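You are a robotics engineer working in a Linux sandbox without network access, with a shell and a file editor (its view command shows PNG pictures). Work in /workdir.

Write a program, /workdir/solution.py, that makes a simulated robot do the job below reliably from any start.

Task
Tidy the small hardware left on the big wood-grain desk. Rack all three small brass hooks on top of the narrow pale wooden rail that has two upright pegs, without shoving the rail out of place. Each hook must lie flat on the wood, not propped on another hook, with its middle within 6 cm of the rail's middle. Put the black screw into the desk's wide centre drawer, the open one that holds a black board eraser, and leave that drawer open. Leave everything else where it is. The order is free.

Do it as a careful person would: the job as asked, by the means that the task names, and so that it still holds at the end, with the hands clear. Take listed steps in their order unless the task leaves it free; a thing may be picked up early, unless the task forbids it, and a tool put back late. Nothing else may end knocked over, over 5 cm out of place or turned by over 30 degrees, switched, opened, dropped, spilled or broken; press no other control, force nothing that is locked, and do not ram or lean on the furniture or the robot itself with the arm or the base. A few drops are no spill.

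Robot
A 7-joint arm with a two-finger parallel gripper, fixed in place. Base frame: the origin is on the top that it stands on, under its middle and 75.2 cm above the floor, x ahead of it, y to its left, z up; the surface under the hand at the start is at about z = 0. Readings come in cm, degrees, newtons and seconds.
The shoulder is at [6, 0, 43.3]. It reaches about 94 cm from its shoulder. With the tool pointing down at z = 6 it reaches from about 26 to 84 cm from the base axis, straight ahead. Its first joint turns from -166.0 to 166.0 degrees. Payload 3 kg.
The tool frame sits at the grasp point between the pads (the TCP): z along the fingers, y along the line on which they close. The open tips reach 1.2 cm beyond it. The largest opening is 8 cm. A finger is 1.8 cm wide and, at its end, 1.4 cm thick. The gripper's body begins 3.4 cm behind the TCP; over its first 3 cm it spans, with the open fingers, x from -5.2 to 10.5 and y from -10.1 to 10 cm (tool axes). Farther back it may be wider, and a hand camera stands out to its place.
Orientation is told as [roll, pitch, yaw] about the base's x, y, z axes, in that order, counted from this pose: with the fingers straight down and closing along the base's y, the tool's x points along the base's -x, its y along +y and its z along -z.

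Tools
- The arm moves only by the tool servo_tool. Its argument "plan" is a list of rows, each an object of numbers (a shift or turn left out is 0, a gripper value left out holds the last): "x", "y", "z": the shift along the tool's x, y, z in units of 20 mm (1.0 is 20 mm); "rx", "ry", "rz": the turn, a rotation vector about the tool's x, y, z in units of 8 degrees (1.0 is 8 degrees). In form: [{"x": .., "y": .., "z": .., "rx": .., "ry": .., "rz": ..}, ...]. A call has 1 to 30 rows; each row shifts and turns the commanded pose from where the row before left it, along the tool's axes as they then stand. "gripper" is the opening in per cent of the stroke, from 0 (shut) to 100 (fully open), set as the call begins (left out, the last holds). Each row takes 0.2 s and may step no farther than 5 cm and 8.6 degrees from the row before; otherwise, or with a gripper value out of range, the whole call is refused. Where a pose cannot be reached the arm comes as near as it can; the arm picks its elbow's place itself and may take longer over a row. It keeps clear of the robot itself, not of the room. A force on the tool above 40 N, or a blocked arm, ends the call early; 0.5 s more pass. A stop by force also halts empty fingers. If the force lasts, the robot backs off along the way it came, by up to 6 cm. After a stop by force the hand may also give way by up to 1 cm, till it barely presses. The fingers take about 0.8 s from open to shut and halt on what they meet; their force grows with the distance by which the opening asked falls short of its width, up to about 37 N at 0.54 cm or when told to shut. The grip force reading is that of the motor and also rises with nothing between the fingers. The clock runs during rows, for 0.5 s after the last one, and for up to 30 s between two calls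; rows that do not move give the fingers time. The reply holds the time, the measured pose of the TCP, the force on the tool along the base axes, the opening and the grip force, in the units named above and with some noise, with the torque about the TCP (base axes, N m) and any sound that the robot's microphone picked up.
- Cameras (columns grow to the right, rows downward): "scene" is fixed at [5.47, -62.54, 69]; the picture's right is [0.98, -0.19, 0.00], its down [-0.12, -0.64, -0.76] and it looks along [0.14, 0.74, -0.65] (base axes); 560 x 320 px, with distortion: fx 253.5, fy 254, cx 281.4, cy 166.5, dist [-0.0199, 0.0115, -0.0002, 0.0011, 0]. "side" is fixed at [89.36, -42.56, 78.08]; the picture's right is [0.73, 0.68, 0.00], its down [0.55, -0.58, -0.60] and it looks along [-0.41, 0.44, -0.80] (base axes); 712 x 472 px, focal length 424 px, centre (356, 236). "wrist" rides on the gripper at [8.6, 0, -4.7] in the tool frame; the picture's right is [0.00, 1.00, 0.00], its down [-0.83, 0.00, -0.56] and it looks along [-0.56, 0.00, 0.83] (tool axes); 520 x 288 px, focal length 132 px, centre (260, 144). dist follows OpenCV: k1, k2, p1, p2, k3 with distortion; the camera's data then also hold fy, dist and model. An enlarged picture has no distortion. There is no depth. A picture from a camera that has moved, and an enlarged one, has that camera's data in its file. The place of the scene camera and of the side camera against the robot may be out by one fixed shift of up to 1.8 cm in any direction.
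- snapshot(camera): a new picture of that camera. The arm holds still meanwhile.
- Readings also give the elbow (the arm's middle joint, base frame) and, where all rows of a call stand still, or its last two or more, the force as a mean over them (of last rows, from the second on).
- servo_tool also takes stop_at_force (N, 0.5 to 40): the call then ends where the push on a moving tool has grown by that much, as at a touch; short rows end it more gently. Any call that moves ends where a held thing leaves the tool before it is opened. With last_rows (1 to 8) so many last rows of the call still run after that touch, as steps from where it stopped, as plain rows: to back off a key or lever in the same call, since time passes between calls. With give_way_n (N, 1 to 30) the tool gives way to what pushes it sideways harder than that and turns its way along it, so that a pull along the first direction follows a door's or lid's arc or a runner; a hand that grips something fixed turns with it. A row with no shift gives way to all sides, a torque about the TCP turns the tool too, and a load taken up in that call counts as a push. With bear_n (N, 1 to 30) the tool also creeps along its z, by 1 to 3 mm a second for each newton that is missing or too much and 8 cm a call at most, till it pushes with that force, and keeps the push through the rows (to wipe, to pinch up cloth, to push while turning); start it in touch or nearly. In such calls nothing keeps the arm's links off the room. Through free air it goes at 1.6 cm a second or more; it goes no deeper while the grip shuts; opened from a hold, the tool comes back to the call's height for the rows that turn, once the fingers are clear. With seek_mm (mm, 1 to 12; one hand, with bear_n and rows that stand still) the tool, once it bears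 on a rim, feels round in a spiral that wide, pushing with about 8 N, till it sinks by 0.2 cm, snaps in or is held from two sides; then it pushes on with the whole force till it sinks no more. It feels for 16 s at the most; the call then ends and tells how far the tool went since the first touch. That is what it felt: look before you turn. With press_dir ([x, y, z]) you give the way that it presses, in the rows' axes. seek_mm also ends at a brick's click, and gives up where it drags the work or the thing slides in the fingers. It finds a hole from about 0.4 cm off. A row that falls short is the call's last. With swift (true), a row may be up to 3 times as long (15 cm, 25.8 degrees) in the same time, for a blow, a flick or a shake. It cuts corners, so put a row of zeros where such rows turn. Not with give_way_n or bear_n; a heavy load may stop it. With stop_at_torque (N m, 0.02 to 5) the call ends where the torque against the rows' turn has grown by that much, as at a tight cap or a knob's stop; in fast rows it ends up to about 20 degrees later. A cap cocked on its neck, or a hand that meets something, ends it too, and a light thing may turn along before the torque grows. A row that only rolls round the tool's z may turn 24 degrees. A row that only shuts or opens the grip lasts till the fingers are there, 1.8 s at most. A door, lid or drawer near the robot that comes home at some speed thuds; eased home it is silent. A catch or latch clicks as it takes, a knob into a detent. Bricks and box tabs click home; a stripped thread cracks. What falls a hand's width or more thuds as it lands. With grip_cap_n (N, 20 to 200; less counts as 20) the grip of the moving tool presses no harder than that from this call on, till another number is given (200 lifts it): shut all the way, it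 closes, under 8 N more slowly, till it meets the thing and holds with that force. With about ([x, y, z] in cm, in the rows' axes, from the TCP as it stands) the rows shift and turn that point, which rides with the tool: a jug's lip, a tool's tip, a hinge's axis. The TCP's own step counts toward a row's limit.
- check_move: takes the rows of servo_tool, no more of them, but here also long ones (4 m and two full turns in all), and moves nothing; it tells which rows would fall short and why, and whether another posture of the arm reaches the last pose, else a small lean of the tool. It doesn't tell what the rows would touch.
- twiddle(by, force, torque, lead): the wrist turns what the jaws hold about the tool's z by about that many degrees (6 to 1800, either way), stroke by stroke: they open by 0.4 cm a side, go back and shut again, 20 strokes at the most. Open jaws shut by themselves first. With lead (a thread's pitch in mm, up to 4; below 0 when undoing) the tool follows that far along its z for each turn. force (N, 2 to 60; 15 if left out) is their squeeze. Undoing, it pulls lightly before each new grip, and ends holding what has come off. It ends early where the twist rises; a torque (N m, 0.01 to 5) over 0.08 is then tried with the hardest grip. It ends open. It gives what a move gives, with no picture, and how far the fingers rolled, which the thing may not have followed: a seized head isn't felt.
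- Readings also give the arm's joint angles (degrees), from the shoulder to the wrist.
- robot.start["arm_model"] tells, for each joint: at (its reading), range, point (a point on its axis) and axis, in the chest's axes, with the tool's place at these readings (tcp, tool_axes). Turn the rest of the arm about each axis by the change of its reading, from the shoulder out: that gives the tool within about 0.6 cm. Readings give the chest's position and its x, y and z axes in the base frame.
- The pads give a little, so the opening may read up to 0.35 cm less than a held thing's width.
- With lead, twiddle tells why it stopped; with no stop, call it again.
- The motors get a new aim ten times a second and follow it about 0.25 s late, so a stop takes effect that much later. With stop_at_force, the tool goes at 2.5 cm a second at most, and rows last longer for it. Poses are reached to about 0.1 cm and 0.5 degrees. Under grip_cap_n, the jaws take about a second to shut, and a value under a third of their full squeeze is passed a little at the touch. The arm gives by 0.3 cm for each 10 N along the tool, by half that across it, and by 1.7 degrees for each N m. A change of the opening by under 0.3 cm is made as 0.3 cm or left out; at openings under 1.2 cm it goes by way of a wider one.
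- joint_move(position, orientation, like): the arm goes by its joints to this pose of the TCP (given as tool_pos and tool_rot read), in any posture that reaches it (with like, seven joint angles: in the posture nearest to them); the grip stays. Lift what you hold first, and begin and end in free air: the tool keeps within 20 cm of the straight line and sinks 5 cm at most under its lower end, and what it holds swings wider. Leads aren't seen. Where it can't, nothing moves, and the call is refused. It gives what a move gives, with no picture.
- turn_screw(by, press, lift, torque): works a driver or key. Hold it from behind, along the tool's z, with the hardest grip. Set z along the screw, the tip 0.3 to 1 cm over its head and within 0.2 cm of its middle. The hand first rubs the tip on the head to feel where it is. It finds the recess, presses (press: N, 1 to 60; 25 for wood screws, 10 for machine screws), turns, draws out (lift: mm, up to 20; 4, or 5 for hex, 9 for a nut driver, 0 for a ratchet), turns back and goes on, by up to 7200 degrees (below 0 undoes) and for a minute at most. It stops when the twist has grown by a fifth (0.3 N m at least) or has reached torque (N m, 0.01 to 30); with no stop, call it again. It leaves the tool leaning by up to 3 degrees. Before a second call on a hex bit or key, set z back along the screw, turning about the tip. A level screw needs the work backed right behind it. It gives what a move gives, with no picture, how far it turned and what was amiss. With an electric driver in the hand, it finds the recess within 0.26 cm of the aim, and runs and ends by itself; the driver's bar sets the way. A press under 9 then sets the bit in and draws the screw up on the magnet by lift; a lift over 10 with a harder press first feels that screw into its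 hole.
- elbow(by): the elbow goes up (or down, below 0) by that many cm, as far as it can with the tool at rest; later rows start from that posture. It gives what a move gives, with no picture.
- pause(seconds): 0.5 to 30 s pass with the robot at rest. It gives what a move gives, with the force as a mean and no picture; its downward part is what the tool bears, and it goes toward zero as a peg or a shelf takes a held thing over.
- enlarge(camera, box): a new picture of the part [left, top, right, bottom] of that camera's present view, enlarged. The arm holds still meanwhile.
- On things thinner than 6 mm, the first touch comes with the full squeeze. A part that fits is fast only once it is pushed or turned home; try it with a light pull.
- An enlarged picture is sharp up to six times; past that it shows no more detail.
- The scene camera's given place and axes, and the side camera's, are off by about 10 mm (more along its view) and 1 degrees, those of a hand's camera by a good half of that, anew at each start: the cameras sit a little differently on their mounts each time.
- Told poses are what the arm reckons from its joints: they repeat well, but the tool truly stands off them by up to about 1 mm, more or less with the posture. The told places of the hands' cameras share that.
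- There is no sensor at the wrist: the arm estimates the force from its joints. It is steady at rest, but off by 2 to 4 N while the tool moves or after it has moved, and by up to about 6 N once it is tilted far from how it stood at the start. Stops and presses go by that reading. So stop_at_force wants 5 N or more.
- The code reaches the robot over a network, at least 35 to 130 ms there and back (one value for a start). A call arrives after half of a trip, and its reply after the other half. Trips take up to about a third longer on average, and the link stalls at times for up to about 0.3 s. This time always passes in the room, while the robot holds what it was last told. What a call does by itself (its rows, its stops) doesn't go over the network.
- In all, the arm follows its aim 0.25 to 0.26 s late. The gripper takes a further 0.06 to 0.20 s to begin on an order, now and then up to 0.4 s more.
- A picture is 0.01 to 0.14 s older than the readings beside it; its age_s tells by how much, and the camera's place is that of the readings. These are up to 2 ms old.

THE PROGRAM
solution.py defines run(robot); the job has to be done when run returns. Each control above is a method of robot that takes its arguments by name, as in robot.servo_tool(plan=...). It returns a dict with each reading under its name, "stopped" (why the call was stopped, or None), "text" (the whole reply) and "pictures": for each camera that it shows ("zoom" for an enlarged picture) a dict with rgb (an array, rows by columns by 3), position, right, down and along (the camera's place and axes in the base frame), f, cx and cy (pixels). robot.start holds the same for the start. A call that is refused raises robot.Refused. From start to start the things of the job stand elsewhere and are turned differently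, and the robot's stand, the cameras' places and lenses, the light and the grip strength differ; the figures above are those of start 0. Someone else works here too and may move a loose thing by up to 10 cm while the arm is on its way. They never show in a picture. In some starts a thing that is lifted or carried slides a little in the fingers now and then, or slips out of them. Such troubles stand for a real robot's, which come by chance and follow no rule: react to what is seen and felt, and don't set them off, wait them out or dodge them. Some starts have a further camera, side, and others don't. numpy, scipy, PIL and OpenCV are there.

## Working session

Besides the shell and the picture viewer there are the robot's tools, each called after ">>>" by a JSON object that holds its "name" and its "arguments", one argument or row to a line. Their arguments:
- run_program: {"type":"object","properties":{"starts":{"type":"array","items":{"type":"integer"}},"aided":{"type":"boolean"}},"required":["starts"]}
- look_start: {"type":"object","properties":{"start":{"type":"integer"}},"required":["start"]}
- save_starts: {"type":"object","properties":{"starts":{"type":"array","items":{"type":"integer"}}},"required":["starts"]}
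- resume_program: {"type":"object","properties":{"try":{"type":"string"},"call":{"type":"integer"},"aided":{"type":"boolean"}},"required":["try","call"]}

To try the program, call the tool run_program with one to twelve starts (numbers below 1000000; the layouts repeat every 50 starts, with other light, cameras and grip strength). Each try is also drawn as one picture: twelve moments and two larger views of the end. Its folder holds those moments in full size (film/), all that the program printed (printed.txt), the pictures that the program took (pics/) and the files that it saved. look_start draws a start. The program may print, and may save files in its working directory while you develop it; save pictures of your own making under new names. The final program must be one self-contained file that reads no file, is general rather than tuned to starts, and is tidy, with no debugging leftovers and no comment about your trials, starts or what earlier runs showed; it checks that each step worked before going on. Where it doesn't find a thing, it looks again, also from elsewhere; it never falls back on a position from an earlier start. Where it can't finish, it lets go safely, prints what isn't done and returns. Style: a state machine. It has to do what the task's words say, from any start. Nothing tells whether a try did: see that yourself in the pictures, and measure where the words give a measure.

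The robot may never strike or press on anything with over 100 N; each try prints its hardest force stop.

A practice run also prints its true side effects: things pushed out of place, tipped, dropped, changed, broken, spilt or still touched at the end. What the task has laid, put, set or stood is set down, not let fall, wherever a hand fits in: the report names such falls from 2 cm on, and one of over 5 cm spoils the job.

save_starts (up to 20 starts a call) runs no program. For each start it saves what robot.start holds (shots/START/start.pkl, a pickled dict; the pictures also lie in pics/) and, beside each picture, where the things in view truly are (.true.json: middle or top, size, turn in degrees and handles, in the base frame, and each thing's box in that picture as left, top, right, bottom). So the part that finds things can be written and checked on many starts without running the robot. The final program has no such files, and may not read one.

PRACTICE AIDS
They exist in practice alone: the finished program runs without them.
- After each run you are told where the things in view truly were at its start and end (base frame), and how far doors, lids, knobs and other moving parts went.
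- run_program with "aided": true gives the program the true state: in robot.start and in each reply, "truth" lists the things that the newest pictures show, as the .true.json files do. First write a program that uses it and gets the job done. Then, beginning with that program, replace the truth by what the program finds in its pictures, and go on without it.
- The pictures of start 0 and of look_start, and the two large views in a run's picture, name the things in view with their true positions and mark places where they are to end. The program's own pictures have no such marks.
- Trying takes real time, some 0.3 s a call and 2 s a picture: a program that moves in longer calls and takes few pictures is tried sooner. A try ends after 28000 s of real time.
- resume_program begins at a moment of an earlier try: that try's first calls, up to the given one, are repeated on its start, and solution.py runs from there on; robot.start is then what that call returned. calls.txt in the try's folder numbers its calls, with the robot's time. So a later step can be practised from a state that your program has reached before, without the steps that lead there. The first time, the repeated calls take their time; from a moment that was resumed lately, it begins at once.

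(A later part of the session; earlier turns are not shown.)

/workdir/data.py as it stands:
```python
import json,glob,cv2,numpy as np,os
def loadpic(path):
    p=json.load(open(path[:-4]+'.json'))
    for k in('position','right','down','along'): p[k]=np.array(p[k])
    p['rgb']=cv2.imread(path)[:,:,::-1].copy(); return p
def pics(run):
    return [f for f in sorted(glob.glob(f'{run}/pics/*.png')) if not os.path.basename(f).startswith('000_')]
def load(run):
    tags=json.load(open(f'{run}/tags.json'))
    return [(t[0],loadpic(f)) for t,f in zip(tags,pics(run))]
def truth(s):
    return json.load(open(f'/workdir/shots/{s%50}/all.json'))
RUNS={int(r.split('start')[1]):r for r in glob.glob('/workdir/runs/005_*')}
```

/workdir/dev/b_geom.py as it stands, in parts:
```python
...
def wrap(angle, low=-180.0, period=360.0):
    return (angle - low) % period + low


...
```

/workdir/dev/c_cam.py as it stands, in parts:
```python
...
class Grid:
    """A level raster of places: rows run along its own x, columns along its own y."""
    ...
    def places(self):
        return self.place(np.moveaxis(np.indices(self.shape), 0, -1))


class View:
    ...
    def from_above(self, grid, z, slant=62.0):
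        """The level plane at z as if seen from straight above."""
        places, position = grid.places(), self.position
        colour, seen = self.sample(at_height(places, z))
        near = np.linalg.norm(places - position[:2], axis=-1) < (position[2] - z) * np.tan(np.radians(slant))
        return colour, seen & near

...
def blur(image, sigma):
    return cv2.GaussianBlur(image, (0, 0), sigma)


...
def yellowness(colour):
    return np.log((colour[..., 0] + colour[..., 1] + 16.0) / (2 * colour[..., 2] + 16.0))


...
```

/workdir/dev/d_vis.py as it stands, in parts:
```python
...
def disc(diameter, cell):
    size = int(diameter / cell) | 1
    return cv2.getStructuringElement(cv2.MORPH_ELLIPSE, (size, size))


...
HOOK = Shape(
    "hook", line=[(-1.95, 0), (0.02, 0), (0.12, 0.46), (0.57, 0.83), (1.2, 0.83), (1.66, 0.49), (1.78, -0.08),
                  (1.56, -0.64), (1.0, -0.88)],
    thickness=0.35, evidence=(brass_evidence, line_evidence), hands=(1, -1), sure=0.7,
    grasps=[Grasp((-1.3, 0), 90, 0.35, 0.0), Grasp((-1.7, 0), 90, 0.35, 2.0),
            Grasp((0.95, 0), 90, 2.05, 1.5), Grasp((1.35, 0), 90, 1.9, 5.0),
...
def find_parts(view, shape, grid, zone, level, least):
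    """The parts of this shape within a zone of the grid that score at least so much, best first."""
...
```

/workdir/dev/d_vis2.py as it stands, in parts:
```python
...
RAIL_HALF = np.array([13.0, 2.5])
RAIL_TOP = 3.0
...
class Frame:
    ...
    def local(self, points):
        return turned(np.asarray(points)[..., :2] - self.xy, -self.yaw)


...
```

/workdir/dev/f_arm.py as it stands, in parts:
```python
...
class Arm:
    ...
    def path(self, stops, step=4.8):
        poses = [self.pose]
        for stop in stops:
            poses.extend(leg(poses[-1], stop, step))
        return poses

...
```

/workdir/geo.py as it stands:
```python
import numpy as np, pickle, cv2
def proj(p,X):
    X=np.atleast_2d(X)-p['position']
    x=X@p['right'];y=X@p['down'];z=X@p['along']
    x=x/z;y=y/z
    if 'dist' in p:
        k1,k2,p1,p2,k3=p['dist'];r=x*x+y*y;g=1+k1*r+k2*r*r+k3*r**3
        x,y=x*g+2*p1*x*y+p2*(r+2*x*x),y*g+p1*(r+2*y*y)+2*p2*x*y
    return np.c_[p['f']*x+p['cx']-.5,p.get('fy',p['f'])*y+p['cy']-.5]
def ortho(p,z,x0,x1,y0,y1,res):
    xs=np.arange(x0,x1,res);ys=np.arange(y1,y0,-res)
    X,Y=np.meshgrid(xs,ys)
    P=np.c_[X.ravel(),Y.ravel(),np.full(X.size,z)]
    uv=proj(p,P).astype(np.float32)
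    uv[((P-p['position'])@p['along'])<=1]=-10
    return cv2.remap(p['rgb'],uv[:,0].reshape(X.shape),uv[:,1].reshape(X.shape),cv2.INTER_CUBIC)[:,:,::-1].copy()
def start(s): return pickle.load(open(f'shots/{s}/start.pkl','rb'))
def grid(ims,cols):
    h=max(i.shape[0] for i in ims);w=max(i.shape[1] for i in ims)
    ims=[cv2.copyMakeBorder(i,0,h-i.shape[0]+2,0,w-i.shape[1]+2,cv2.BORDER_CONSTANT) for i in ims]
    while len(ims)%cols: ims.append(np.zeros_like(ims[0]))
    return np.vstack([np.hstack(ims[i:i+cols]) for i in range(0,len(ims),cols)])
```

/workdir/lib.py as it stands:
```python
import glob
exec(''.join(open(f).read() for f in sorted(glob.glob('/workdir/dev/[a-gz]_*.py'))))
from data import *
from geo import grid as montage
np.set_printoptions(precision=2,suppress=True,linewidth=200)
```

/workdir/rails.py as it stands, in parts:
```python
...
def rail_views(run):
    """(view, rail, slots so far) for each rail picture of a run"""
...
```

```bash
cd /workdir && cat dev/g_job.py dev/z_dev.py
```

```text
# ---------------------------------------------------------------------------- what is known of the desk

def box_points(frame, half, z):
    return at_height(frame.place(corners((-np.array(half), half))), z)


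class Scene:
    def __init__(self):
        self.drawer, self.rail, self.parts = None, None, []
        self.screw_fell = False     # then it is to be set down by hand, even if it lies in the drawer

    def blocks(self):
        edge, length = self.drawer.edge, self.drawer.length

        def block(x, y, half, top):
            return Block(Frame(edge.place([x, y]), edge.yaw), np.array(half), top)

        blocks = [STAND, self.drawer.eraser,
                  block(-DESK_DEPTH / 2, 0, (DESK_DEPTH / 2, DESK_HALF), 0.0),
                  block(length / 2, 0, (length / 2, DRAWER_HALF), DRAWER_FLOOR),
                  block(length + 3.0, 0, (3.0, DRAWER_HALF + 2), DRAWER_FRONT)]
        blocks += [block(length / 2, side * (DRAWER_HALF + 10), (length / 2, 10), DRAWER_SIDE) for side in (-1, 1)]
        if self.rail:
            blocks.append(Block(self.rail, RAIL_HALF, RAIL_TOP))
            blocks += [Block(Frame(self.rail.place([s, 0]), self.rail.yaw), np.full(2, PEG_RADIUS), PEG_TOP)
                       for s in (-PEG_SPACING, PEG_SPACING)]
        return blocks

    def obstacles(self, level, but=None, clutter=np.zeros((0, 3))):
        wires = [at_height(part.wire, part.level + part.shape.thickness) for part in self.parts if part is not but]
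        return Obstacles(self.blocks(), np.vstack(wires + [clutter]), level)

    def zone(self, view, places, level):
        """Which places on a level belong to the surface there and aren't hidden by a higher one."""
        def crossing(z):
            eye = view.position
            return places + (eye[:2] - places) * (z - level) / (eye[2] - level)

        def over_rail(points, margin):
            return (np.abs(self.rail.local(points)) < RAIL_HALF + margin).all(axis=-1)

        if level == RAIL_TOP:
            return over_rail(places, 1.2) if self.rail else np.zeros(places.shape[:-1], bool)
        if level == 0:
            zone = on_desk(self.drawer.edge, places, 0.3) & (radius(places) < 90)
            zone &= STAND.distance(at_height(places, 0.0)) > 0
        else:
            x, y = np.moveaxis(self.drawer.edge.local(places), -1, 0)
            zone = (x < self.drawer.length - 0.4) & (np.abs(y) < DRAWER_HALF - 0.5)
            zone &= ~on_desk(self.drawer.edge, crossing(0.0), -0.3)
            for z in (level, ERASER_TOP):
                zone &= self.drawer.eraser.distance(at_height(crossing(z), z)) > 0.2
        for z in (0.0, 1.0, 2.0, RAIL_TOP) if self.rail else ():
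            zone &= ~over_rail(crossing(z), 0.2)
        return zone

    def observe(self, view, frame, half, cell, levels, trust=1.0):
        """Replace what is known of the parts within a region by what the view shows there."""
        grid = Grid(frame.xy, half, cell, frame.yaw)
        for level in levels:
            zone = self.zone(view, grid.places(), level) & view.from_above(grid, level)[1]
            if zone.sum() * cell ** 2 < 8.0:
                continue
            found = distinct([part for shape in (HOOK, SCREW)
                              for part in find_parts(view, shape, grid, zone, level, trust * shape.sure)])
            note('found', level, [(p.shape.name, p.xy, round(p.yaw), p.hand, round(float(p.score), 2)) for p in found])  # DEV

            def outdated(part):
                covered = ndimage.map_coordinates(zone, grid.index(part.wire).T, order=0).all()
                return covered or any(np.linalg.norm(part.xy - new.xy) < 1.5 for new in found)

            self.parts = found + [part for part in self.parts if part.level != level or not outdated(part)]

    def move_rail(self, rail):
        """Take the rail's new place; what lay on it has to be seen anew if that has changed."""
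        if self.rail and np.linalg.norm(rail.xy - self.rail.xy) > 1.0:
            self.parts = [part for part in self.parts if part.level != RAIL_TOP]
        self.rail = rail

    def on_rail(self):
        return [part for part in self.parts if part.level == RAIL_TOP]

    def in_place(self, part):
        if part.shape is SCREW:
            return part.level == DRAWER_FLOOR and not self.screw_fell
        return (part.level == RAIL_TOP and np.linalg.norm(part.xy - self.rail.xy) < RACKED_LIMIT
                and np.abs(self.rail.local(part.wire)[:, 1]).max() < RAIL_HALF[1] + 0.15
                and all(distances(part.wire, other.wire).min() > 0.27 for other in self.on_rail() if other is not part))

    def missing(self, shape):
        """How many parts of this shape aren't known to be in their place."""
        return max((3 if shape is HOOK else 1) - sum(self.in_place(p) for p in self.parts if p.shape is shape), 0)


# ---------------------------------------------------------------------------- the job

class State(Enum):
    FIND_DRAWER = auto()
    SURVEY = auto()
    CHOOSE = auto()
    LOCATE = auto()
    SEARCH = auto()
    PICK = auto()
    RACK = auto()
    STOW = auto()
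    CHECK_RAIL = auto()
    CHECK_DRAWER = auto()
    RECOVER = auto()
    FINISH = auto()


VISIT_LIMITS = {State.FIND_DRAWER: 4, State.SURVEY: 5, State.LOCATE: 45, State.PICK: 30, State.RECOVER: 8,
                State.CHOOSE: 90}


class Job:
    """The state machine: each state's method does one step, checks it and names the next state."""

    def __init__(self, robot):
        self.arm, self.scene = Arm(robot), Scene()
        self.camera = Camera(self.arm, self.scene)
        self.visits = Counter()
        self.early_views = []       # wide views that the camera is calibrated on
        self.drawer_view = None
        self.target = None          # the part being worked on
        self.hold = None            # how it is to be, or is, held
        self.last_seen = None       # where to search for it
        self.failures = []          # where parts lay that couldn't be picked
        self.bad_poses = []         # poses that weren't reached, or at which a pick or a setting down failed
        self.checked = set()        # the checks made since a part was last touched

    def run(self):
        state = State.FIND_DRAWER
        while state is not State.FINISH:
            self.visits[state] += 1
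            if self.visits[state] > VISIT_LIMITS.get(state, 99):
                break
            note('====', state.name, 'clock %.0f' % self.arm.reading['clock'])  # DEV
            try:
                state = getattr(self, state.name.lower())()
            except Slipped:
                note('SLIPPED', self.arm.pose)  # DEV
                self.scene.screw_fell = self.hold.part.shape is SCREW
                self.last_seen, state = self.arm.pose[:2], State.SEARCH
            except (Hindered, self.arm.robot.Refused):
                note_error()  # DEV
                state = State.RECOVER
        self.finish()

    def find_drawer(self):
        """Look all round from high up, then measure the drawer from above the desk's edge."""
        here, attempt = self.arm.pose, self.visits[State.FIND_DRAWER] - 1
        spot = within_radii(here, 38.0, 50.0 - 4 * attempt)
        views = []
        for spin in (-90, 0, 90, 180)[::1 if spin_of(here) < 45 else -1]:
            self.arm.go(make_pose(spot, 50.0 + 3 * attempt, azimuth(spot) + spin), opening=FULL_OPENING)
            views.append(self.camera.look())
        self.early_views += views
        edge = rough_edge(views)
        if edge is None:
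            return State.FIND_DRAWER
        region = box_points(Frame(edge.place([10.0, 0.0]), edge.yaw), (18.0, 42.0), DRAWER_FRONT)
        self.arm.travel(self.camera.vantage(region, 33.0 + 4 * attempt))
        self.drawer_view = self.camera.look()
        self.early_views.append(self.drawer_view)
        self.scene.drawer = find_drawer(self.drawer_view, edge)
        note('drawer', self.scene.drawer)  # DEV
        return State.SURVEY if self.scene.drawer else State.FIND_DRAWER

    def survey(self):
        """Search all of the desk that is in reach, in other and smaller pieces each time."""
        attempt, scene = self.visits[State.SURVEY] - 1, self.scene
        places = Grid((6.0, 0.0), 90.0, 3.0).places().reshape(-1, 2)
        places = places[on_desk(scene.drawer.edge, places) & (STAND.distance(at_height(places, 0.0)) > 0)]
        tiles = []
        for inner, outer, count, way in ((12, 52, 3 + attempt, -1), (52, 90, 5 + 2 * attempt, 1)):
            sector = np.floor((azimuth(places) + 120) / 240 * count)
            for k in range(count)[::way]:
                cell = places[(radius(places) >= inner) & (radius(places) < outer) & (sector == k)]
                if len(cell) >= 6:
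                    spot, height = within_radii(cell.mean(axis=0), 34.0, 62.0), max(52.0 - 6 * attempt, 40.0)
                    self.arm.travel(lens_pose(spot, height, azimuth(spot), -15))
                    tiles.append(self.camera.look(at_height(cell, 0.0)))
        rail = rough_rail(tiles + self.early_views[:4] * (attempt == 0), Grid((30.0, 0.0), (70.0, 95.0), 0.5),
                          scene.drawer.edge)
        if attempt == 0:
            spot = rail.xy if rail else SHOULDER[:2] + 50 * unit(azimuth(places.mean(axis=0)))
            for spins in (range(-60, 21, 10), range(100, 171, 10)):
                self.arm.travel(self.camera.vantage(box_points(Frame(spot, 0.0), (8, 8), 0.0), 21.0, spins))
                self.early_views.append(self.camera.look())
            ties = calibrate(self.camera.mount, self.early_views + tiles)
            note('mount', self.camera.mount.error, ties)  # DEV
            scene.drawer = find_drawer(self.drawer_view, scene.drawer.edge) or scene.drawer
            note('drawer', self.scene.drawer)  # DEV
        if rail:
            scene.move_rail(rail)
        if not (rail and self.measure_rail()):
            return State.SURVEY
        scene.parts = [part for part in scene.parts if part.level != 0]
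        for tile in tiles:
            grid = Grid(*tile.footprint(0.0), 0.14)
            for shape in (HOOK, SCREW):
                scene.parts += find_parts(tile, shape, grid, scene.zone(tile, grid.places(), 0.0), 0.0, 0.7 * shape.sure)
        scene.parts = distinct(scene.parts)
        note('parts', [(p.shape.name, p.xy, round(p.yaw), p.level, round(float(p.score), 2)) for p in scene.parts])  # DEV
        self.checked = {State.CHECK_RAIL}
        return State.CHECK_DRAWER if attempt else State.CHOOSE

    def measure_rail(self, lowest=CARRY_HEIGHT):
        """Measure the rail and what lies on it, from higher up if it isn't where it was."""
        scene = self.scene
        for z, spread in ((lowest + 0.5, 1.5), (20.0, 12.0), (lowest + 4.0, 2.5), (30.0, 20.0), (lowest + 6.0, 3.0)):
            view = self.camera.inspect(box_points(scene.rail, RAIL_HALF + spread, RAIL_TOP), z, lowest)
            if spread > 5:
                rail = rough_rail([view], Grid(scene.rail.xy, RAIL_HALF[0] + spread + 6, 0.3), scene.drawer.edge)
                scene.move_rail(rail or scene.rail)
            elif rail := fit_rail(view, scene.rail):
                scene.move_rail(rail)
                note('rail', rail)  # DEV
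                scene.observe(view, rail, RAIL_HALF + 2.0, 0.07, (RAIL_TOP,))
                return True
        return False

    def choose(self):
        """Take the likeliest part that isn't in its place; when none is wanted, check the work."""
        scene = self.scene
        loose = [p for p in scene.parts if scene.missing(p.shape) and not scene.in_place(p) and self.failed_at(p) < 5]
        scene.screw_fell &= any(part.shape is SCREW for part in loose)
        if loose:
            self.target = max(loose, key=self.urgency)
            near_rail = (np.abs(scene.rail.local(self.target.xy)) < RAIL_HALF + 20.0).all()
            return State.CHECK_RAIL if near_rail and State.CHECK_RAIL not in self.checked else State.LOCATE
        if scene.missing(SCREW) or scene.missing(HOOK):
            return State.SURVEY
        return next((state for state in (State.CHECK_DRAWER, State.CHECK_RAIL) if state not in self.checked),
                    State.FINISH)

    def urgency(self, part):
        """Sure sightings come first; of these a stray on the rail, then the screw, then hooks near the rail."""
        return (min(part.score / part.shape.sure, 1.1) - 0.15 * self.failed_at(part) + 0.2 * (part.level == RAIL_TOP)
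                + 0.1 * (part.shape is SCREW) - 0.001 * np.linalg.norm(part.xy - self.scene.rail.xy))

    def failed_at(self, part):
        return sum(np.linalg.norm(part.xy - xy) < 2.5 for xy in self.failures)

    def locate(self):
        """Hover over the target, measure it, and settle on a hold that the arm can reach."""
        scene, part, arm = self.scene, self.target, self.arm
        self.last_seen = part.xy
        hold = next(ways_to_pick(part, scene.obstacles(part.level, part)), None)
        for _ in range(3):
            region = box_points(Frame(part.xy, 0.0), (4.5, 4.5), part.level)
            if hold:
                arm.travel(above(hold.pose, max(7.5, CARRY_HEIGHT - hold.pose[2])))
                view = self.camera.look(region)
            else:
                view = self.camera.inspect(region, 14.0)
            scene.parts.remove(part)
            scene.observe(view, Frame(part.xy, scene.rail.yaw), 7.0, 0.07, (part.level,))
            same = [p for p in scene.parts if p.shape is part.shape and not scene.in_place(p)
                    and np.linalg.norm(p.xy - part.xy) < 3.0]
            if not same:
                return State.SEARCH
            part = self.target = min(same, key=lambda p: np.linalg.norm(p.xy - part.xy))
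            clutter = find_clutter(view, part, lambda places: scene.zone(view, places, part.level))
            hold = self.first_in_reach(ways_to_pick(part, scene.obstacles(part.level, part, clutter)))
            note('clutter', len(clutter), 'hold', hold and (hold.grasp, hold.flip, hold.pitch, hold.opening, hold.pose))  # DEV
            if hold is None:
                break
            hover = above(hold.pose, arm.pose[2] - hold.pose[2])
            if np.linalg.norm(hover[:2] - arm.pose[:2]) < 3.0 and abs(spin_of(hover) - spin_of(arm.pose)) < 25:
                break
        if hold is None:
            self.failures += [part.xy] * 2
            return State.CHOOSE
        self.hold = hold
        return State.PICK

    def first_in_reach(self, holds):
        """The best of these holds that the arm can reach and that is unlike those that have failed."""
        fresh = (hold for hold in holds if not any(alike(hold.pose, pose) for pose in self.bad_poses))
        for hold in itertools.islice(fresh, 12):
            if self.arm.can_reach(*self.arm.climb(hold.pose, CARRY_HEIGHT)[::-1], hold.pose):
                return hold
            self.bad_poses.append(hold.pose)
        return None

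    def search(self):
        """Look round the place where a part was last known to be."""
        self.arm.set_opening(FULL_OPENING)
        region = Frame(self.last_seen, azimuth(self.last_seen))
        view = self.camera.inspect(box_points(region, (14.0, 16.0), 0.0), 26.0)
        if np.linalg.norm(self.scene.rail.xy - region.xy) < 30 and not self.measure_rail():
            return State.SURVEY
        self.scene.observe(view, region, (18.0, 26.0), 0.1, (0.0, DRAWER_FLOOR), trust=0.8)
        return State.CHOOSE

    def pick(self):
        """Feel down to the surface, shut the fingers on the part and lift it."""
        arm, hold = self.arm, self.hold
        self.checked.clear()
        arm.go(above(hold.pose, arm.pose[2] - hold.pose[2]), opening=hold.opening)
        height = arm.touch_down(hold.pose)
        if height is None or height > 0.3 or not arm.close_on(hold.grasp.width):
            self.failures.append(hold.part.xy)
            self.bad_poses.append(hold.pose)
            self.release(hold.opening)
            return State.LOCATE
        self.scene.parts.remove(hold.part)
        self.hold = hold.closed()
        fallen_in = hold.part.shape is SCREW and hold.part.level == DRAWER_FLOOR
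        arm.go(*arm.climb(arm.pose, arm.pose[2] + 3.0 if fallen_in else self.carry_height()))
        return State.RACK if hold.part.shape is HOOK else State.STOW

    def carry_height(self):
        return CARRY_HEIGHT + max(self.hold.overhang(pitch) for pitch in (0, -15))

    def set_down(self, hold):
        """Lower the held part onto its place and let go; tells whether the surface was felt there."""
        arm, early = self.arm, self.hold.overhang(hold.pitch)
        height = arm.touch_down(hold.pose, early)
        if height is None or height > early + 1.3:
            self.bad_poses.append(hold.pose)
            arm.go(*arm.climb(arm.pose, self.carry_height()))
            return False
        self.release(hold.opening)
        return True

    def release(self, opening):
        """Open only so far, rise clear, then open fully."""
        self.arm.set_opening(opening)
        self.arm.go(*self.arm.climb(self.arm.pose, CARRY_HEIGHT))
        self.arm.set_opening(FULL_OPENING)

    def rack(self):
        """Carry the hook to the rail and lay it in a free place."""
        scene, height = self.scene, self.carry_height()
        if not self.measure_rail(height):
            return State.RECOVER
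        hold = self.first_in_reach(ways_to_rack(self.hold, scene.rail, scene.on_rail(), scene.obstacles(RAIL_TOP)))
        note('slot', hold and (scene.rail.local(hold.part.xy), wrap(hold.part.yaw - scene.rail.yaw), hold.pitch, hold.pose))  # DEV
        if hold is None:
            return State.RECOVER
        self.arm.travel(above(hold.pose, height - hold.pose[2]), height)
        if self.set_down(hold):
            return State.CHECK_RAIL
        return State.RACK if self.visits[State.RACK] % 4 else State.RECOVER

    def stow(self):
        """Carry the screw to the drawer and lay it on the floor there."""
        hold = self.hold if self.hold.part.level == DRAWER_FLOOR else self.bring_over_drawer()
        if hold is None:
            return State.RECOVER
        self.last_seen = hold.part.xy
        if self.set_down(hold):
            self.scene.screw_fell = False
            return State.CHECK_DRAWER
        return State.STOW if self.visits[State.STOW] % 3 else State.RECOVER

    def bring_over_drawer(self):
        """Keep over the desk until the place in the drawer is seen to be free; returns the hold there."""
        scene, height = self.scene, self.carry_height()
        drawer = scene.drawer
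        for _ in range(3):
            hold = self.first_in_reach(ways_to_stow(self.hold, drawer, scene.obstacles(DRAWER_FLOOR)))
            note('stow', hold and (drawer.edge.local(hold.part.xy), hold.pitch, hold.pose))  # DEV
            if hold is None:
                return None
            brink = np.array([*drawer.edge.place([-4.0, drawer.edge.local(hold.pose)[1]]), *hold.pose[2:]])
            self.arm.travel(into_reach(brink, height), height)
            eraser = find_eraser(self.camera.look(), drawer.edge, drawer.length)
            note('eraser', eraser)  # DEV
            if eraser is None or np.linalg.norm(eraser.frame.xy - drawer.eraser.frame.xy) < 2.0:
                break
            drawer.eraser = eraser
        self.arm.go(above(hold.pose, height - hold.pose[2]))
        return hold

    def check_rail(self):
        if not self.measure_rail():
            return State.SURVEY
        self.checked.add(State.CHECK_RAIL)
        note('on rail', [(self.scene.rail.local(p.xy), round(wrap(p.yaw - self.scene.rail.yaw)), self.scene.in_place(p)) for p in self.scene.on_rail()])  # DEV
        return State.CHOOSE

    def check_drawer(self):
        drawer = self.scene.drawer
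        floor, half = Frame(drawer.edge.place([drawer.length / 2, 0]), drawer.edge.yaw), (drawer.length / 2, DRAWER_HALF)
        for z in (20.0, 28.0):
            view = self.camera.inspect(box_points(floor, half, DRAWER_FLOOR), z)
            drawer.eraser = find_eraser(view, drawer.edge, drawer.length) or drawer.eraser
            self.scene.observe(view, floor, np.add(half, 2.0), 0.1, (DRAWER_FLOOR,))
            if not self.scene.missing(SCREW):
                break
        self.checked.add(State.CHECK_DRAWER)
        return State.CHOOSE

    def put_back(self):
        """Lay the held part where it was taken from, or failing that on whatever is under the hand."""
        arm, hold, height = self.arm, self.hold, self.carry_height()
        with contextlib.suppress(Hindered):
            arm.travel(above(hold.pose, height - hold.pose[2]), height)
            self.set_down(hold)
        if arm.holding:
            arm.feel_along([arm.pose - (0, 0, arm.pose[2] - DRAWER_FLOOR, 0, 0, 0)], step=0.2, force=5)
            self.release(hold.opening)
        self.last_seen = arm.pose[:2]

    def recover(self):
        """After a hindered move: rise, lay down what is held, and look again."""
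        self.arm.go(above(self.arm.pose, max(self.scene.drawer is not None and 12.0 - self.arm.pose[2], 2.0)))
        if self.arm.holding:
            self.put_back()
        if self.scene.drawer is None:
            return State.FIND_DRAWER
        if self.scene.rail is None or self.last_seen is None:
            return State.SURVEY
        self.failures.append(self.last_seen)
        return State.SEARCH

    def finish(self):
        """Leave the hand empty and high over the desk, and say how the job stands."""
        try:
            if self.arm.holding:
                self.put_back()
            self.arm.go(*self.arm.climb(self.arm.pose, 25.0), into_reach(self.arm.pose, max(self.arm.pose[2], 25.0)))
        except (Slipped, Hindered, self.arm.robot.Refused):
            print("The hand couldn't be cleared.")
        hooks, screw = self.scene.missing(HOOK), self.scene.missing(SCREW)
        if hooks:
            print(f"Not done: {hooks} of the three hooks not seen racked on the rail.")
        if screw:
            print("Not done: the screw is not seen in the drawer.")
        if not hooks and not screw:
            print("Done: three hooks on the rail, the screw in the drawer.")


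def run(robot):
    Job(robot).run()


import time as _time, traceback as _tb
np.set_printoptions(precision=2, suppress=True, linewidth=250)
_LOG = []
_PICS = [0]
def note(*a):
    _LOG.append(' '.join(str(x) for x in a).replace('array', '').replace('np.float64', '').replace('np.float32', ''))
def note_error():
    note('ERROR', _tb.format_exc()[-700:])
def note_picture():
    _PICS[0] += 1; note('  [pic %d]' % _PICS[0])
def note_reading(arm, options):
    r = arm.reading
    note('   t%.1f' % r['clock'], arm.pose, 'w%.2f' % r['grip_width'], 'F', np.round(r['wrist_force'], 1), 'q', np.round(r['joint angles']).astype(int), options or '', r['stopped'] or '', r.get('sound') or '')

def run(robot):
    job = Job(robot); t = _time.time()
    try:
        job.run()
    except Exception:
        note_error(); print(_tb.format_exc()[-500:])
    finally:
        open('log.txt', 'w').write('\n'.join(_LOG))
    print(' '.join('%s:%d' % (k.name[:9], v) for k, v in job.visits.items()), 'slips', sum('SLIPPED' in l for l in _LOG), 'real %.0f' % (_time.time() - t))
```

```bash
cd /workdir && cat u3.py u2.py rails.py lg.sh && ./lg.sh 009_start10 170 | head -150
```

```text
from rails import *
import sys
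want=sys.argv[1:]
ims=[]
for r in sorted({w.split(':')[0] for w in want}):
  for v,rail,slots,tag in rail_views('runs/'+r):
    if tag in want:
        g=Grid(rail.xy,(8,3.6),0.04,rail.yaw)
        c,seen=v.from_above(g,3.17)
        ims+=[c.astype(np.uint8).transpose(1,0,2)]+[np.repeat((e(c,g.cell)*seen*255).astype(np.uint8).T[...,None],3,2) for e in (line_evidence,brass_evidence)]
cv2.imwrite('view/a.png',montage(ims,3)[:,:,::-1])
from rails import *
import sys
def ev1(colour,cell):
    y=cv2.morphologyEx(yellowness(blur(colour, 0.04 / cell)), cv2.MORPH_CLOSE, disc(0.35, cell))
    ground=np.maximum(cv2.morphologyEx(y, cv2.MORPH_OPEN, disc(1.0, cell)), cv2.morphologyEx(y, cv2.MORPH_OPEN, np.ones((int(4.5/cell)|1,1),np.uint8)))
    return np.clip((y-ground - 0.03) / 0.17, 0, 1)
def mk(lo,span,k):
  def ev(colour,cell):
    c=blur(colour, 0.04 / cell)
    y=cv2.morphologyEx(yellowness(c)-k*brightness(c), cv2.MORPH_CLOSE, disc(0.35, cell))
    ground=np.maximum(cv2.morphologyEx(y, cv2.MORPH_OPEN, disc(1.0, cell)), cv2.morphologyEx(y, cv2.MORPH_OPEN, np.ones((int(4.5/cell)|1,1),np.uint8)))
    return np.clip((y-ground - lo) / span, 0, 1)
  ev.__name__=f'mk{lo,span,k}'; return ev
def md(lo,span):
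  def ev(colour,cell):
    ground=cv2.medianBlur(colour.astype(np.uint8),int(1.1/cell)|1)
    d=np.abs(np.log((blur(colour,0.04/cell)+8)/(ground+8.0))).max(axis=-1).astype(np.float32)
    d=cv2.morphologyEx(d, cv2.MORPH_CLOSE, disc(0.35, cell))
    d=cv2.morphologyEx(d, cv2.MORPH_TOPHAT, np.ones((int(4.5/cell)|1,1),np.uint8))
    return np.clip((d-lo)/span,0,1)
  ev.__name__=f'md{lo,span}'; return ev
V=[v for r in sorted(glob.glob('runs/0*_start*')) if os.path.exists(r+'/log.txt') and int(r[5:8])>=6 for v in rail_views(r)]
for ev in (mk(0.05,0.2,0.5),mk(0.08,0.25,1.0),mk(0.1,0.2,1.0),md(0.08,0.15),md(0.1,0.2)):
    HOOK.evidence=ev; T=[];F=[];E=[]
    for v,rail,slots,tag in V:
        g=Grid(rail.xy,RAIL_HALF+2,0.07,rail.yaw); zone=(np.abs(rail.local(g.places()))<RAIL_HALF+1.2).all(-1)
        ps=find_parts(v,HOOK,g,zone,RAIL_TOP,0.25); used=set()
        for s in slots:
            c=[p for p in ps if np.linalg.norm(rail.local(p.xy)-s[:2])<0.6 and abs(wrap(p.yaw-rail.yaw-s[2]))<20]
            T.append((round(float(c[0].score),2) if c else 0,tag)); used|=set(c)
        F+=[(round(float(p.score),2),tag) for p in ps if p not in used]
    print(ev.__name__,len(T),'true',sorted(T)[:4],np.median([t[0] for t in T]),'\n   false',sorted(F)[::-1][:4])
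from lib import *
import re
def nums(s): return [float(x) for x in re.findall(r'-?\d+\.?\d*(?:e-?\d+)?',s)]
def rail_views(run):
    """(view, rail, slots so far) for each rail picture of a run"""
    L=open(run+'/log.txt').read().split('\n'); P=pics(run); m=Mount(); out=[]; slots=[]; pend=None; w=8; hold=False; state=''
    for l in L:
        if l.startswith('===='): state=l.split()[1]
        if l.startswith('mount'): m.error=np.array(nums(l)[:6])
        if l.startswith('   t'): w=float(re.search(r' w(-?[\d.]+)',l).group(1))
        if l.startswith('  [pic'): n=int(nums(l)[0])
        if l.startswith('slot') and 'None' not in l: pend=nums(l)[:3]
        if l.startswith('touch True') and state=='RACK' and pend: slots=slots+[pend]; pend=None
        if l.startswith('rail Frame'):
            x,y,yaw=nums(l)
            out.append((View(loadpic(P[n-1]),m,w,w<5),Frame(np.array([x,y]),yaw),slots,f'{run[5:]}:{n}'))
    return out
#!/bin/bash
grep -n "====\|^rail F\|^parts\|^found.*\[(\|^clutter\|^slot\|^stow\|^touch\|ERROR\|pic\|SLIP\|^drawer\|limit at" runs/$1/log.txt | sed 's/Grasp(point=//; s/Frame(xy=//; s/clock //; s/  */ /g' | cut -c1-${2:-200}
1:==== FIND_DRAWER 0
4: [pic 1]
7: [pic 2]
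10: [pic 3]
13: [pic 4]
19: [pic 5]
21:drawer None
22:==== FIND_DRAWER 16
25: [pic 6]
28: [pic 7]
31: [pic 8]
34: [pic 9]
40: [pic 10]
42:drawer Drawer(edge=([55.12, 15.26]), yaw=(0.37869015219298974)), length=(19.499999999999996), eraser=Block(frame=Frame(xy=([61.82, 1.78]), yaw=8.508747100830078), half
43:==== SURVEY 32
47: [pic 11]
51: [pic 12]
55: [pic 13]
59: [pic 14]
63: [pic 15]
67: [pic 16]
71: [pic 17]
77: [pic 18]
81: [pic 19]
84:drawer Drawer(edge=([55.27, 14.76]), yaw=(0.25982130754213206)), length=(19.749999999999996), eraser=Block(frame=Frame(xy=([62.02, 1.51]), yaw=8.024972915649414), half
88: [pic 20]
90:rail ([21.7 , 27.98]), yaw=(63.88689859649415))
92:parts [('screw', ([43.1 , 68.79]), 65, 0.0, 0.96), ('hook', ([28.88, 11.13]), 180, 0.0, 0.9), ('hook', ([37.64, 58.99]), 61, 0.0, 0.87), ('hook', ([33.19, 34.77]), 324
93:==== CHOOSE 71
94:==== LOCATE 71
101: [pic 21]
102:found 0.0 [('screw', ([43.23, 68.65]), 65, 1, 0.85)]
105:clutter 8 hold ((0, 0), closing=90, width=0.85, cost=0.0, skew=0), 0, 15, (2.4000000000000004), ([43.23, 68.65, 1.44, 65.41, 6.24, 13.64]))
106:==== PICK 87
113:touch True [-0.02 -0.04 -0.02] early 0.00
118:==== STOW 101
121:stow (([15.5, -0. ]), 15, ([70.77, 14.83, -7.26, 0.26, 15. , 0.07]))
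124: [pic 22]
133:touch True [-0.02 0.05 0.27] early 0.00
138:==== CHECK_DRAWER 128
142: [pic 23]
143:found -8.7 [('screw', ([70.61, 15.39]), -1, 1, 1.0)]
144:==== CHOOSE 130
145:==== CHECK_RAIL 130
150: [pic 24]
152:rail ([21.69, 27.98]), yaw=(63.88767577170735))
155:==== CHOOSE 136
156:==== LOCATE 136
160: [pic 25]
161:found 0.0 [('hook', ([33.2 , 34.48]), 325, 1, 1.0)]
164:clutter 0 hold ((-1.3, 0), closing=90, width=0.35, cost=0.0, skew=0.0), 180, 0, (2.1500000000000004), ([ 32.14, 35.23, 1.25, 504.72, -0. , 0. ]))
165:==== PICK 138
172:touch True [ 0.03 0.01 -0.01] early 0.00
177:==== RACK 152
181: [pic 26]
183:rail ([21.69, 28. ]), yaw=(63.89087853292435))
187:slot (([-2.36, -0. ]), (90.0), -30, ([ 21.82, 25.31, 4.53, 333.89, -26.94, 13.2 ]))
194:touch True [-0.04 -0. -0.01] early 0.00
199:==== CHECK_RAIL 170
203: [pic 27]
205:rail ([21.84, 27.97]), yaw=(63.93360716135948))
206:found 3.0 [('hook', ([20.25, 26.24]), 154, 1, 0.78)]
208:==== CHOOSE 172
209:==== LOCATE 172
213: [pic 28]
214:found 0.0 [('hook', ([29.08, 10.94]), 180, 1, 0.99)]
217:clutter 17 hold ((-1.3, 0), closing=90, width=0.35, cost=0.0, skew=0.0), 180, 0, (2.1500000000000004), ([ 30.38, 10.94, 1.25, 360.08, 0. , 0. ]))
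218:==== PICK 175
225:touch True [-0.03 0.12 0.02] early 0.00
230:==== RACK 189
234: [pic 29]
236:rail ([21.7 , 28.06]), yaw=(63.92248539664485))
240:slot (([-2.36, -0. ]), (90.0), -30, ([ 21.83, 25.38, 4.53, 333.92, -26.95, 13.19]))
247:touch True [ 0.1 -0.03 0.17] early 0.00
252:==== CHECK_RAIL 210
256: [pic 30]
258:rail ([21.82, 27.97]), yaw=(63.928420188667076))
259:found 3.0 [('hook', ([20.41, 26.29]), 158, 1, 0.79)]
261:==== CHOOSE 211
262:==== LOCATE 211
269: [pic 31]
270:found 0.0 [('hook', ([37.81, 58.92]), 62, 1, 1.0)]
273:clutter 0 hold ((-1.3, 0), closing=90, width=0.35, cost=0.0, skew=0.0), 0, 0, (2.1500000000000004), ([37.21, 57.77, 1.25, 62.37, 0. , 0. ]))
274:==== PICK 217
281:touch True [ 0.02 0. -0.01] early 0.00
286:==== RACK 230
290: [pic 32]
292:rail ([21.71, 27.99]), yaw=(63.91563480209139))
293:found 3.0 [('hook', ([20.24, 26.25]), 156, 1, 0.75)]
296:slot (([ 0.88, -0. ]), (90.0), 0, ([ 23.26, 28.21, 4.25, 153.92, -0. , 0. ]))
303:touch True [0.06 0.06 0.02] early 0.00
308:==== CHECK_RAIL 246
312: [pic 33]
314:rail ([21.71, 28.02]), yaw=(63.91672045570313))
315:found 3.0 [('hook', ([22.15, 28.78]), 156, 1, 0.72)]
317:==== CHOOSE 248
318:==== SURVEY 248
321: [pic 34]
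325: [pic 35]
329: [pic 36]
333: [pic 37]
337: [pic 38]
341: [pic 39]
345: [pic 40]
349: [pic 41]
353: [pic 42]
357: [pic 43]
363: [pic 44]
365:rail ([21.72, 28.02]), yaw=(63.92623939044201))
366:found 3.0 [('hook', ([20.27, 26.29]), 157, 1, 0.73), ('hook', ([22.18, 28.81]), 156, 1, 0.72)]
367:parts [('screw', ([70.61, 15.39]), -1, -8.7, 1.0), ('hook', ([20.27, 26.29]), 157, 3.0, 0.73), ('hook', ([22.18, 28.81]), 156, 3.0, 0.72)]
368:==== CHECK_DRAWER 290
375: [pic 45]
376:found -8.7 [('screw', ([70.58, 15.4 ]), -1, 1, 1.0)]
377:==== CHOOSE 311
378:==== SURVEY 311
382: [pic 46]
386: [pic 47]
390: [pic 48]
394: [pic 49]
398: [pic 50]
402: [pic 51]
406: [pic 52]
410: [pic 53]
413: [pic 54]
417: [pic 55]
421: [pic 56]
425: [pic 57]
429: [pic 58]
435: [pic 59]
437:rail ([21.7, 28. ]), yaw=(63.894476290514866))
438:found 3.0 [('hook', ([20.32, 26.23]), 157, 1, 0.7)]
439:parts [('screw', ([70.58, 15.4 ]), -1, -8.7, 1.0), ('screw', ([54.94, -1.94]), 90, 0.0, 0.93), ('screw', ([54.87, 4.45]), 90, 0.0, 0.86), ('screw', ([ 54.94, -23.96])
440:==== CHECK_DRAWER 357
447: [pic 60]
448:found -8.7 [('screw', ([70.58, 15.43]), 0, 1, 1.0)]
449:==== CHOOSE 379
450:==== SURVEY 379
454: [pic 61]
458: [pic 62]
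462: [pic 63]
466: [pic 64]
470: [pic 65]
474: [pic 66]
477: [pic 67]
480: [pic 68]
484: [pic 69]
487: [pic 70]
491: [pic 71]
494: [pic 72]
```

```bash
cd /workdir && python u3.py 009_start10:27 009_start10:29 009_start10:30 009_start10:33; ls runs/009_start10 runs/009_start10/pics | head -80
```

```text
runs/009_start10:
calls.txt
film
film.png
log.txt
pics
printed.txt
solution.py

runs/009_start10/pics:
000_scene.json
000_scene.png
000_side.json
000_side.png
000_wrist.json
000_wrist.png
002_wrist.json
002_wrist.png
005_wrist.json
005_wrist.png
007_wrist.json
007_wrist.png
010_wrist.json
010_wrist.png
013_wrist.json
013_wrist.png
016_wrist.json
016_wrist.png
018_wrist.json
018_wrist.png
021_wrist.json
021_wrist.png
023_wrist.json
023_wrist.png
027_wrist.json
027_wrist.png
030_zoom.json
030_zoom.png
034_zoom.json
034_zoom.png
038_zoom.json
038_zoom.png
041_zoom.json
041_zoom.png
045_zoom.json
045_zoom.png
049_zoom.json
049_zoom.png
052_zoom.json
052_zoom.png
056_wrist.json
056_wrist.png
058_wrist.json
058_wrist.png
061_zoom.json
061_zoom.png
066_zoom.json
066_zoom.png
080_wrist.json
080_wrist.png
092_zoom.json
092_zoom.png
096_zoom.json
096_zoom.png
098_zoom.json
098_zoom.png
110_zoom.json
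110_zoom.png
122_zoom.json
122_zoom.png
124_zoom.json
124_zoom.png
136_zoom.json
136_zoom.png
147_zoom.json
147_zoom.png
151_zoom.json
151_zoom.png
163_zoom.json
163_zoom.png
```

View /workdir/view/a.png

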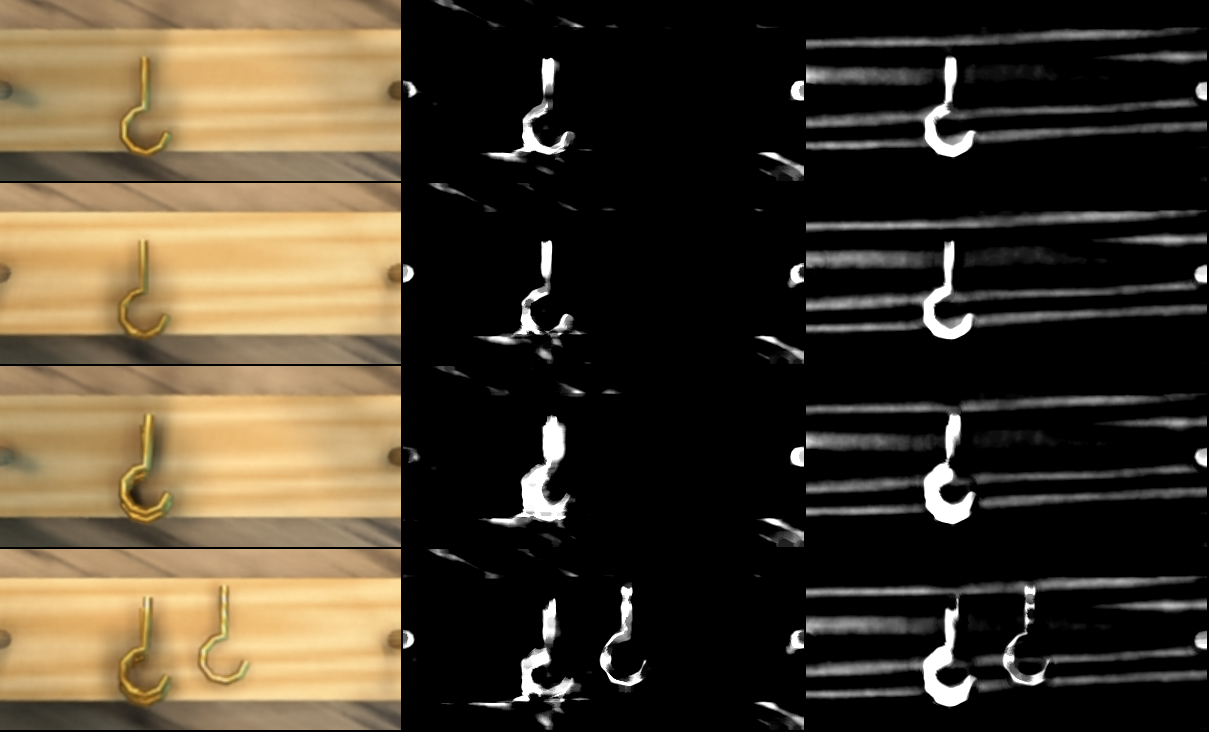

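```bash
cd /workdir && cat lib.py && cat > u2.py <<'EOF'
from rails import *
import sys
from multiprocessing import Pool
def long_open(y,cell): return cv2.morphologyEx(y, cv2.MORPH_OPEN, np.ones((int(4.5/cell)|1,1),np.uint8))
def tintc(colour,cell):
    y=cv2.morphologyEx(yellowness(blur(colour, 0.04 / cell)), cv2.MORPH_CLOSE, disc(0.35, cell))
    return y-np.maximum(cv2.morphologyEx(y, cv2.MORPH_OPEN, disc(1.0, cell)), long_open(y,cell))
def medc(colour,cell):
    ground=cv2.medianBlur(colour.astype(np.uint8),int(1.1/cell)|1)
    d=np.abs(np.log((blur(colour,0.04/cell)+8)/(ground+8.0))).max(axis=-1).astype(np.float32)
    d=cv2.morphologyEx(d, cv2.MORPH_CLOSE, disc(0.35, cell))
    return d-long_open(d,cell)
def medl(colour,cell):
    # ground = median along the grain only
    sm=blur(colour,0.04/cell)
    ground=ndimage.median_filter(sm,size=(int(1.6/cell)|1,1,1))
    d=np.abs(np.log((sm+8)/(ground+8.0))).max(axis=-1).astype(np.float32)
    return cv2.morphologyEx(d, cv2.MORPH_CLOSE, disc(0.35, cell))
cl=lambda x,lo,sp: np.clip((x-lo)/sp,0,1)
EV={
 'cur':line_evidence,
 'med.06/.15':lambda c,k: cl(medc(c,k),0.06,0.15),
 'max':lambda c,k: np.maximum(cl(medc(c,k),0.1,0.18),cl(tintc(c,k),0.04,0.15)),
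 'sum':lambda c,k: cl(medc(c,k)+tintc(c,k),0.12,0.22),
 'sum2':lambda c,k: cl(medc(c,k)+tintc(c,k),0.15,0.3),
 'tint':lambda c,k: cl(tintc(c,k),0.03,0.15),
}
V=[v for r in sorted(glob.glob('runs/0*_start*')) if os.path.exists(r+'/log.txt') and int(r[5:8])>=6 for v in rail_views(r)]
def job(name):
    cv2.setNumThreads(1)
    HOOK.evidence=(EV[name],)*2; T=[];F=[]
    for v,rail,slots,tag in V:
        g=Grid(rail.xy,RAIL_HALF+2,0.07,rail.yaw); zone=(np.abs(rail.local(g.places()))<RAIL_HALF+1.2).all(-1)
        ps=find_parts(v,HOOK,g,zone,RAIL_TOP,0.25); used=set()
        for s in slots:
            c=[p for p in ps if np.linalg.norm(rail.local(p.xy)-s[:2])<0.9 and abs(wrap(p.yaw-rail.yaw-s[2]))<20]
            T.append((round(float(c[0].score),2) if c else 0,tag)); used|=set(c)
        F+=[(round(float(p.score),2),tag) for p in ps if p not in used]
    return f'{name} {len(T)} true {sorted(T)[:7]} {np.median([t[0] for t in T])}\n   false {sorted(F)[::-1][:6]}'
with Pool(min(6,os.cpu_count())) as p:
    for s in p.map(job,EV): print(s)
EOF
nproc; time python u2.py
```

```text
import glob
exec(''.join(open(f).read() for f in sorted(glob.glob('/workdir/dev/[a-gz]_*.py'))))
from data import *
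from geo import grid as montage
np.set_printoptions(precision=2,suppress=True,linewidth=200)
2
cur 203 true [(0.64, '009_start10:75'), (0.64, '009_start10:75'), (0.65, '009_start10:59'), (0.65, '009_start10:94'), (0.65, '009_start10:94'), (0.67, '009_start10:29'), (0.69, '009_start10:33')] 0.96
   false [(0.57, '006_start0:25'), (0.56, '008_start0:16'), (0.56, '006_start0:21'), (0.56, '006_start0:16'), (0.49, '007_start33:25'), (0.48, '007_start33:21')]
med.06/.15 203 true [(0.75, '009_start10:75'), (0.75, '009_start10:75'), (0.78, '009_start10:29'), (0.78, '009_start10:59'), (0.78, '009_start10:94'), (0.78, '009_start10:94'), (0.8, '009_start10:33')] 0.97
   false [(0.62, '006_start0:25'), (0.62, '006_start0:21'), (0.59, '006_start0:16'), (0.58, '008_start0:16'), (0.53, '008_start0:16'), (0.51, '007_start33:25')]
max 203 true [(0.69, '009_start10:59'), (0.71, '009_start10:44'), (0.72, '009_start10:75'), (0.74, '009_start10:94'), (0.75, '009_start10:33'), (0.86, '009_start10:30'), (0.86, '009_start10:30')] 0.98
   false [(0.66, '009_start33:22'), (0.65, '009_start33:24'), (0.63, '009_start33:19'), (0.58, '009_start33:25'), (0.56, '009_start33:21'), (0.56, '009_start33:15')]
sum 203 true [(0.69, '009_start10:44'), (0.72, '009_start10:59'), (0.75, '009_start10:94'), (0.76, '009_start10:75'), (0.79, '009_start10:33'), (0.87, '007_start32:26'), (0.88, '007_start32:24')] 0.99
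   false [(0.58, '009_start33:24'), (0.58, '009_start33:22'), (0.58, '009_start33:21'), (0.55, '009_start33:19'), (0.53, '008_start0:16'), (0.52, '009_start33:27')]
sum2 203 true [(0.57, '009_start10:59'), (0.6, '009_start10:44'), (0.63, '009_start10:94'), (0.64, '009_start10:75'), (0.66, '009_start10:33'), (0.8, '007_start32:26'), (0.81, '007_start32:24')] 0.98
   false [(0.5, '009_start33:21'), (0.5, '008_start0:16'), (0.48, '007_start33:25'), (0.47, '009_start33:24'), (0.47, '007_start33:21'), (0.47, '006_start0:16')]
tint 203 true [(0.49, '009_start10:59'), (0.51, '009_start10:75'), (0.51, '009_start10:94'), (0.55, '009_start10:44'), (0.63, '007_start32:26'), (0.64, '009_start10:33'), (0.65, '006_start0:25')] 0.97
   false [(0.74, '009_start33:24'), (0.67, '009_start33:15'), (0.65, '009_start33:22'), (0.64, '009_start33:21'), (0.64, '009_start33:19'), (0.58, '009_start33:25')]
real	3m54.360s
user	7m38.035s
sys	0m1.882s
```

```bash
cd /workdir && cat > u3.py <<'EOF'
from rails import *
import sys
exec(open('u2.py').read().split('V=[v for')[0])
want=sys.argv[1:]
ims=[]
for r in sorted({w.split(':')[0] for w in want}):
  for v,rail,slots,tag in rail_views('runs/'+r):
    if tag in want:
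        g=Grid(rail.xy,(13.5,3.6),0.07,rail.yaw)
        c,seen=v.from_above(g,3.17)
        ims+=[c.astype(np.uint8).transpose(1,0,2)]+[np.repeat((EV[e](c,g.cell)*seen*255).astype(np.uint8).T[...,None],3,2) for e in ('med.06/.15','sum')]
cv2.imwrite('view/a.png',montage(ims,3)[:,:,::-1])
EOF
python u3.py 009_start10:44 009_start10:59 009_start10:75 009_start33:24 009_start33:22 008_start0:16 006_start0:25 007_start33:25 007_start32:26
```

```text
(no output)
```

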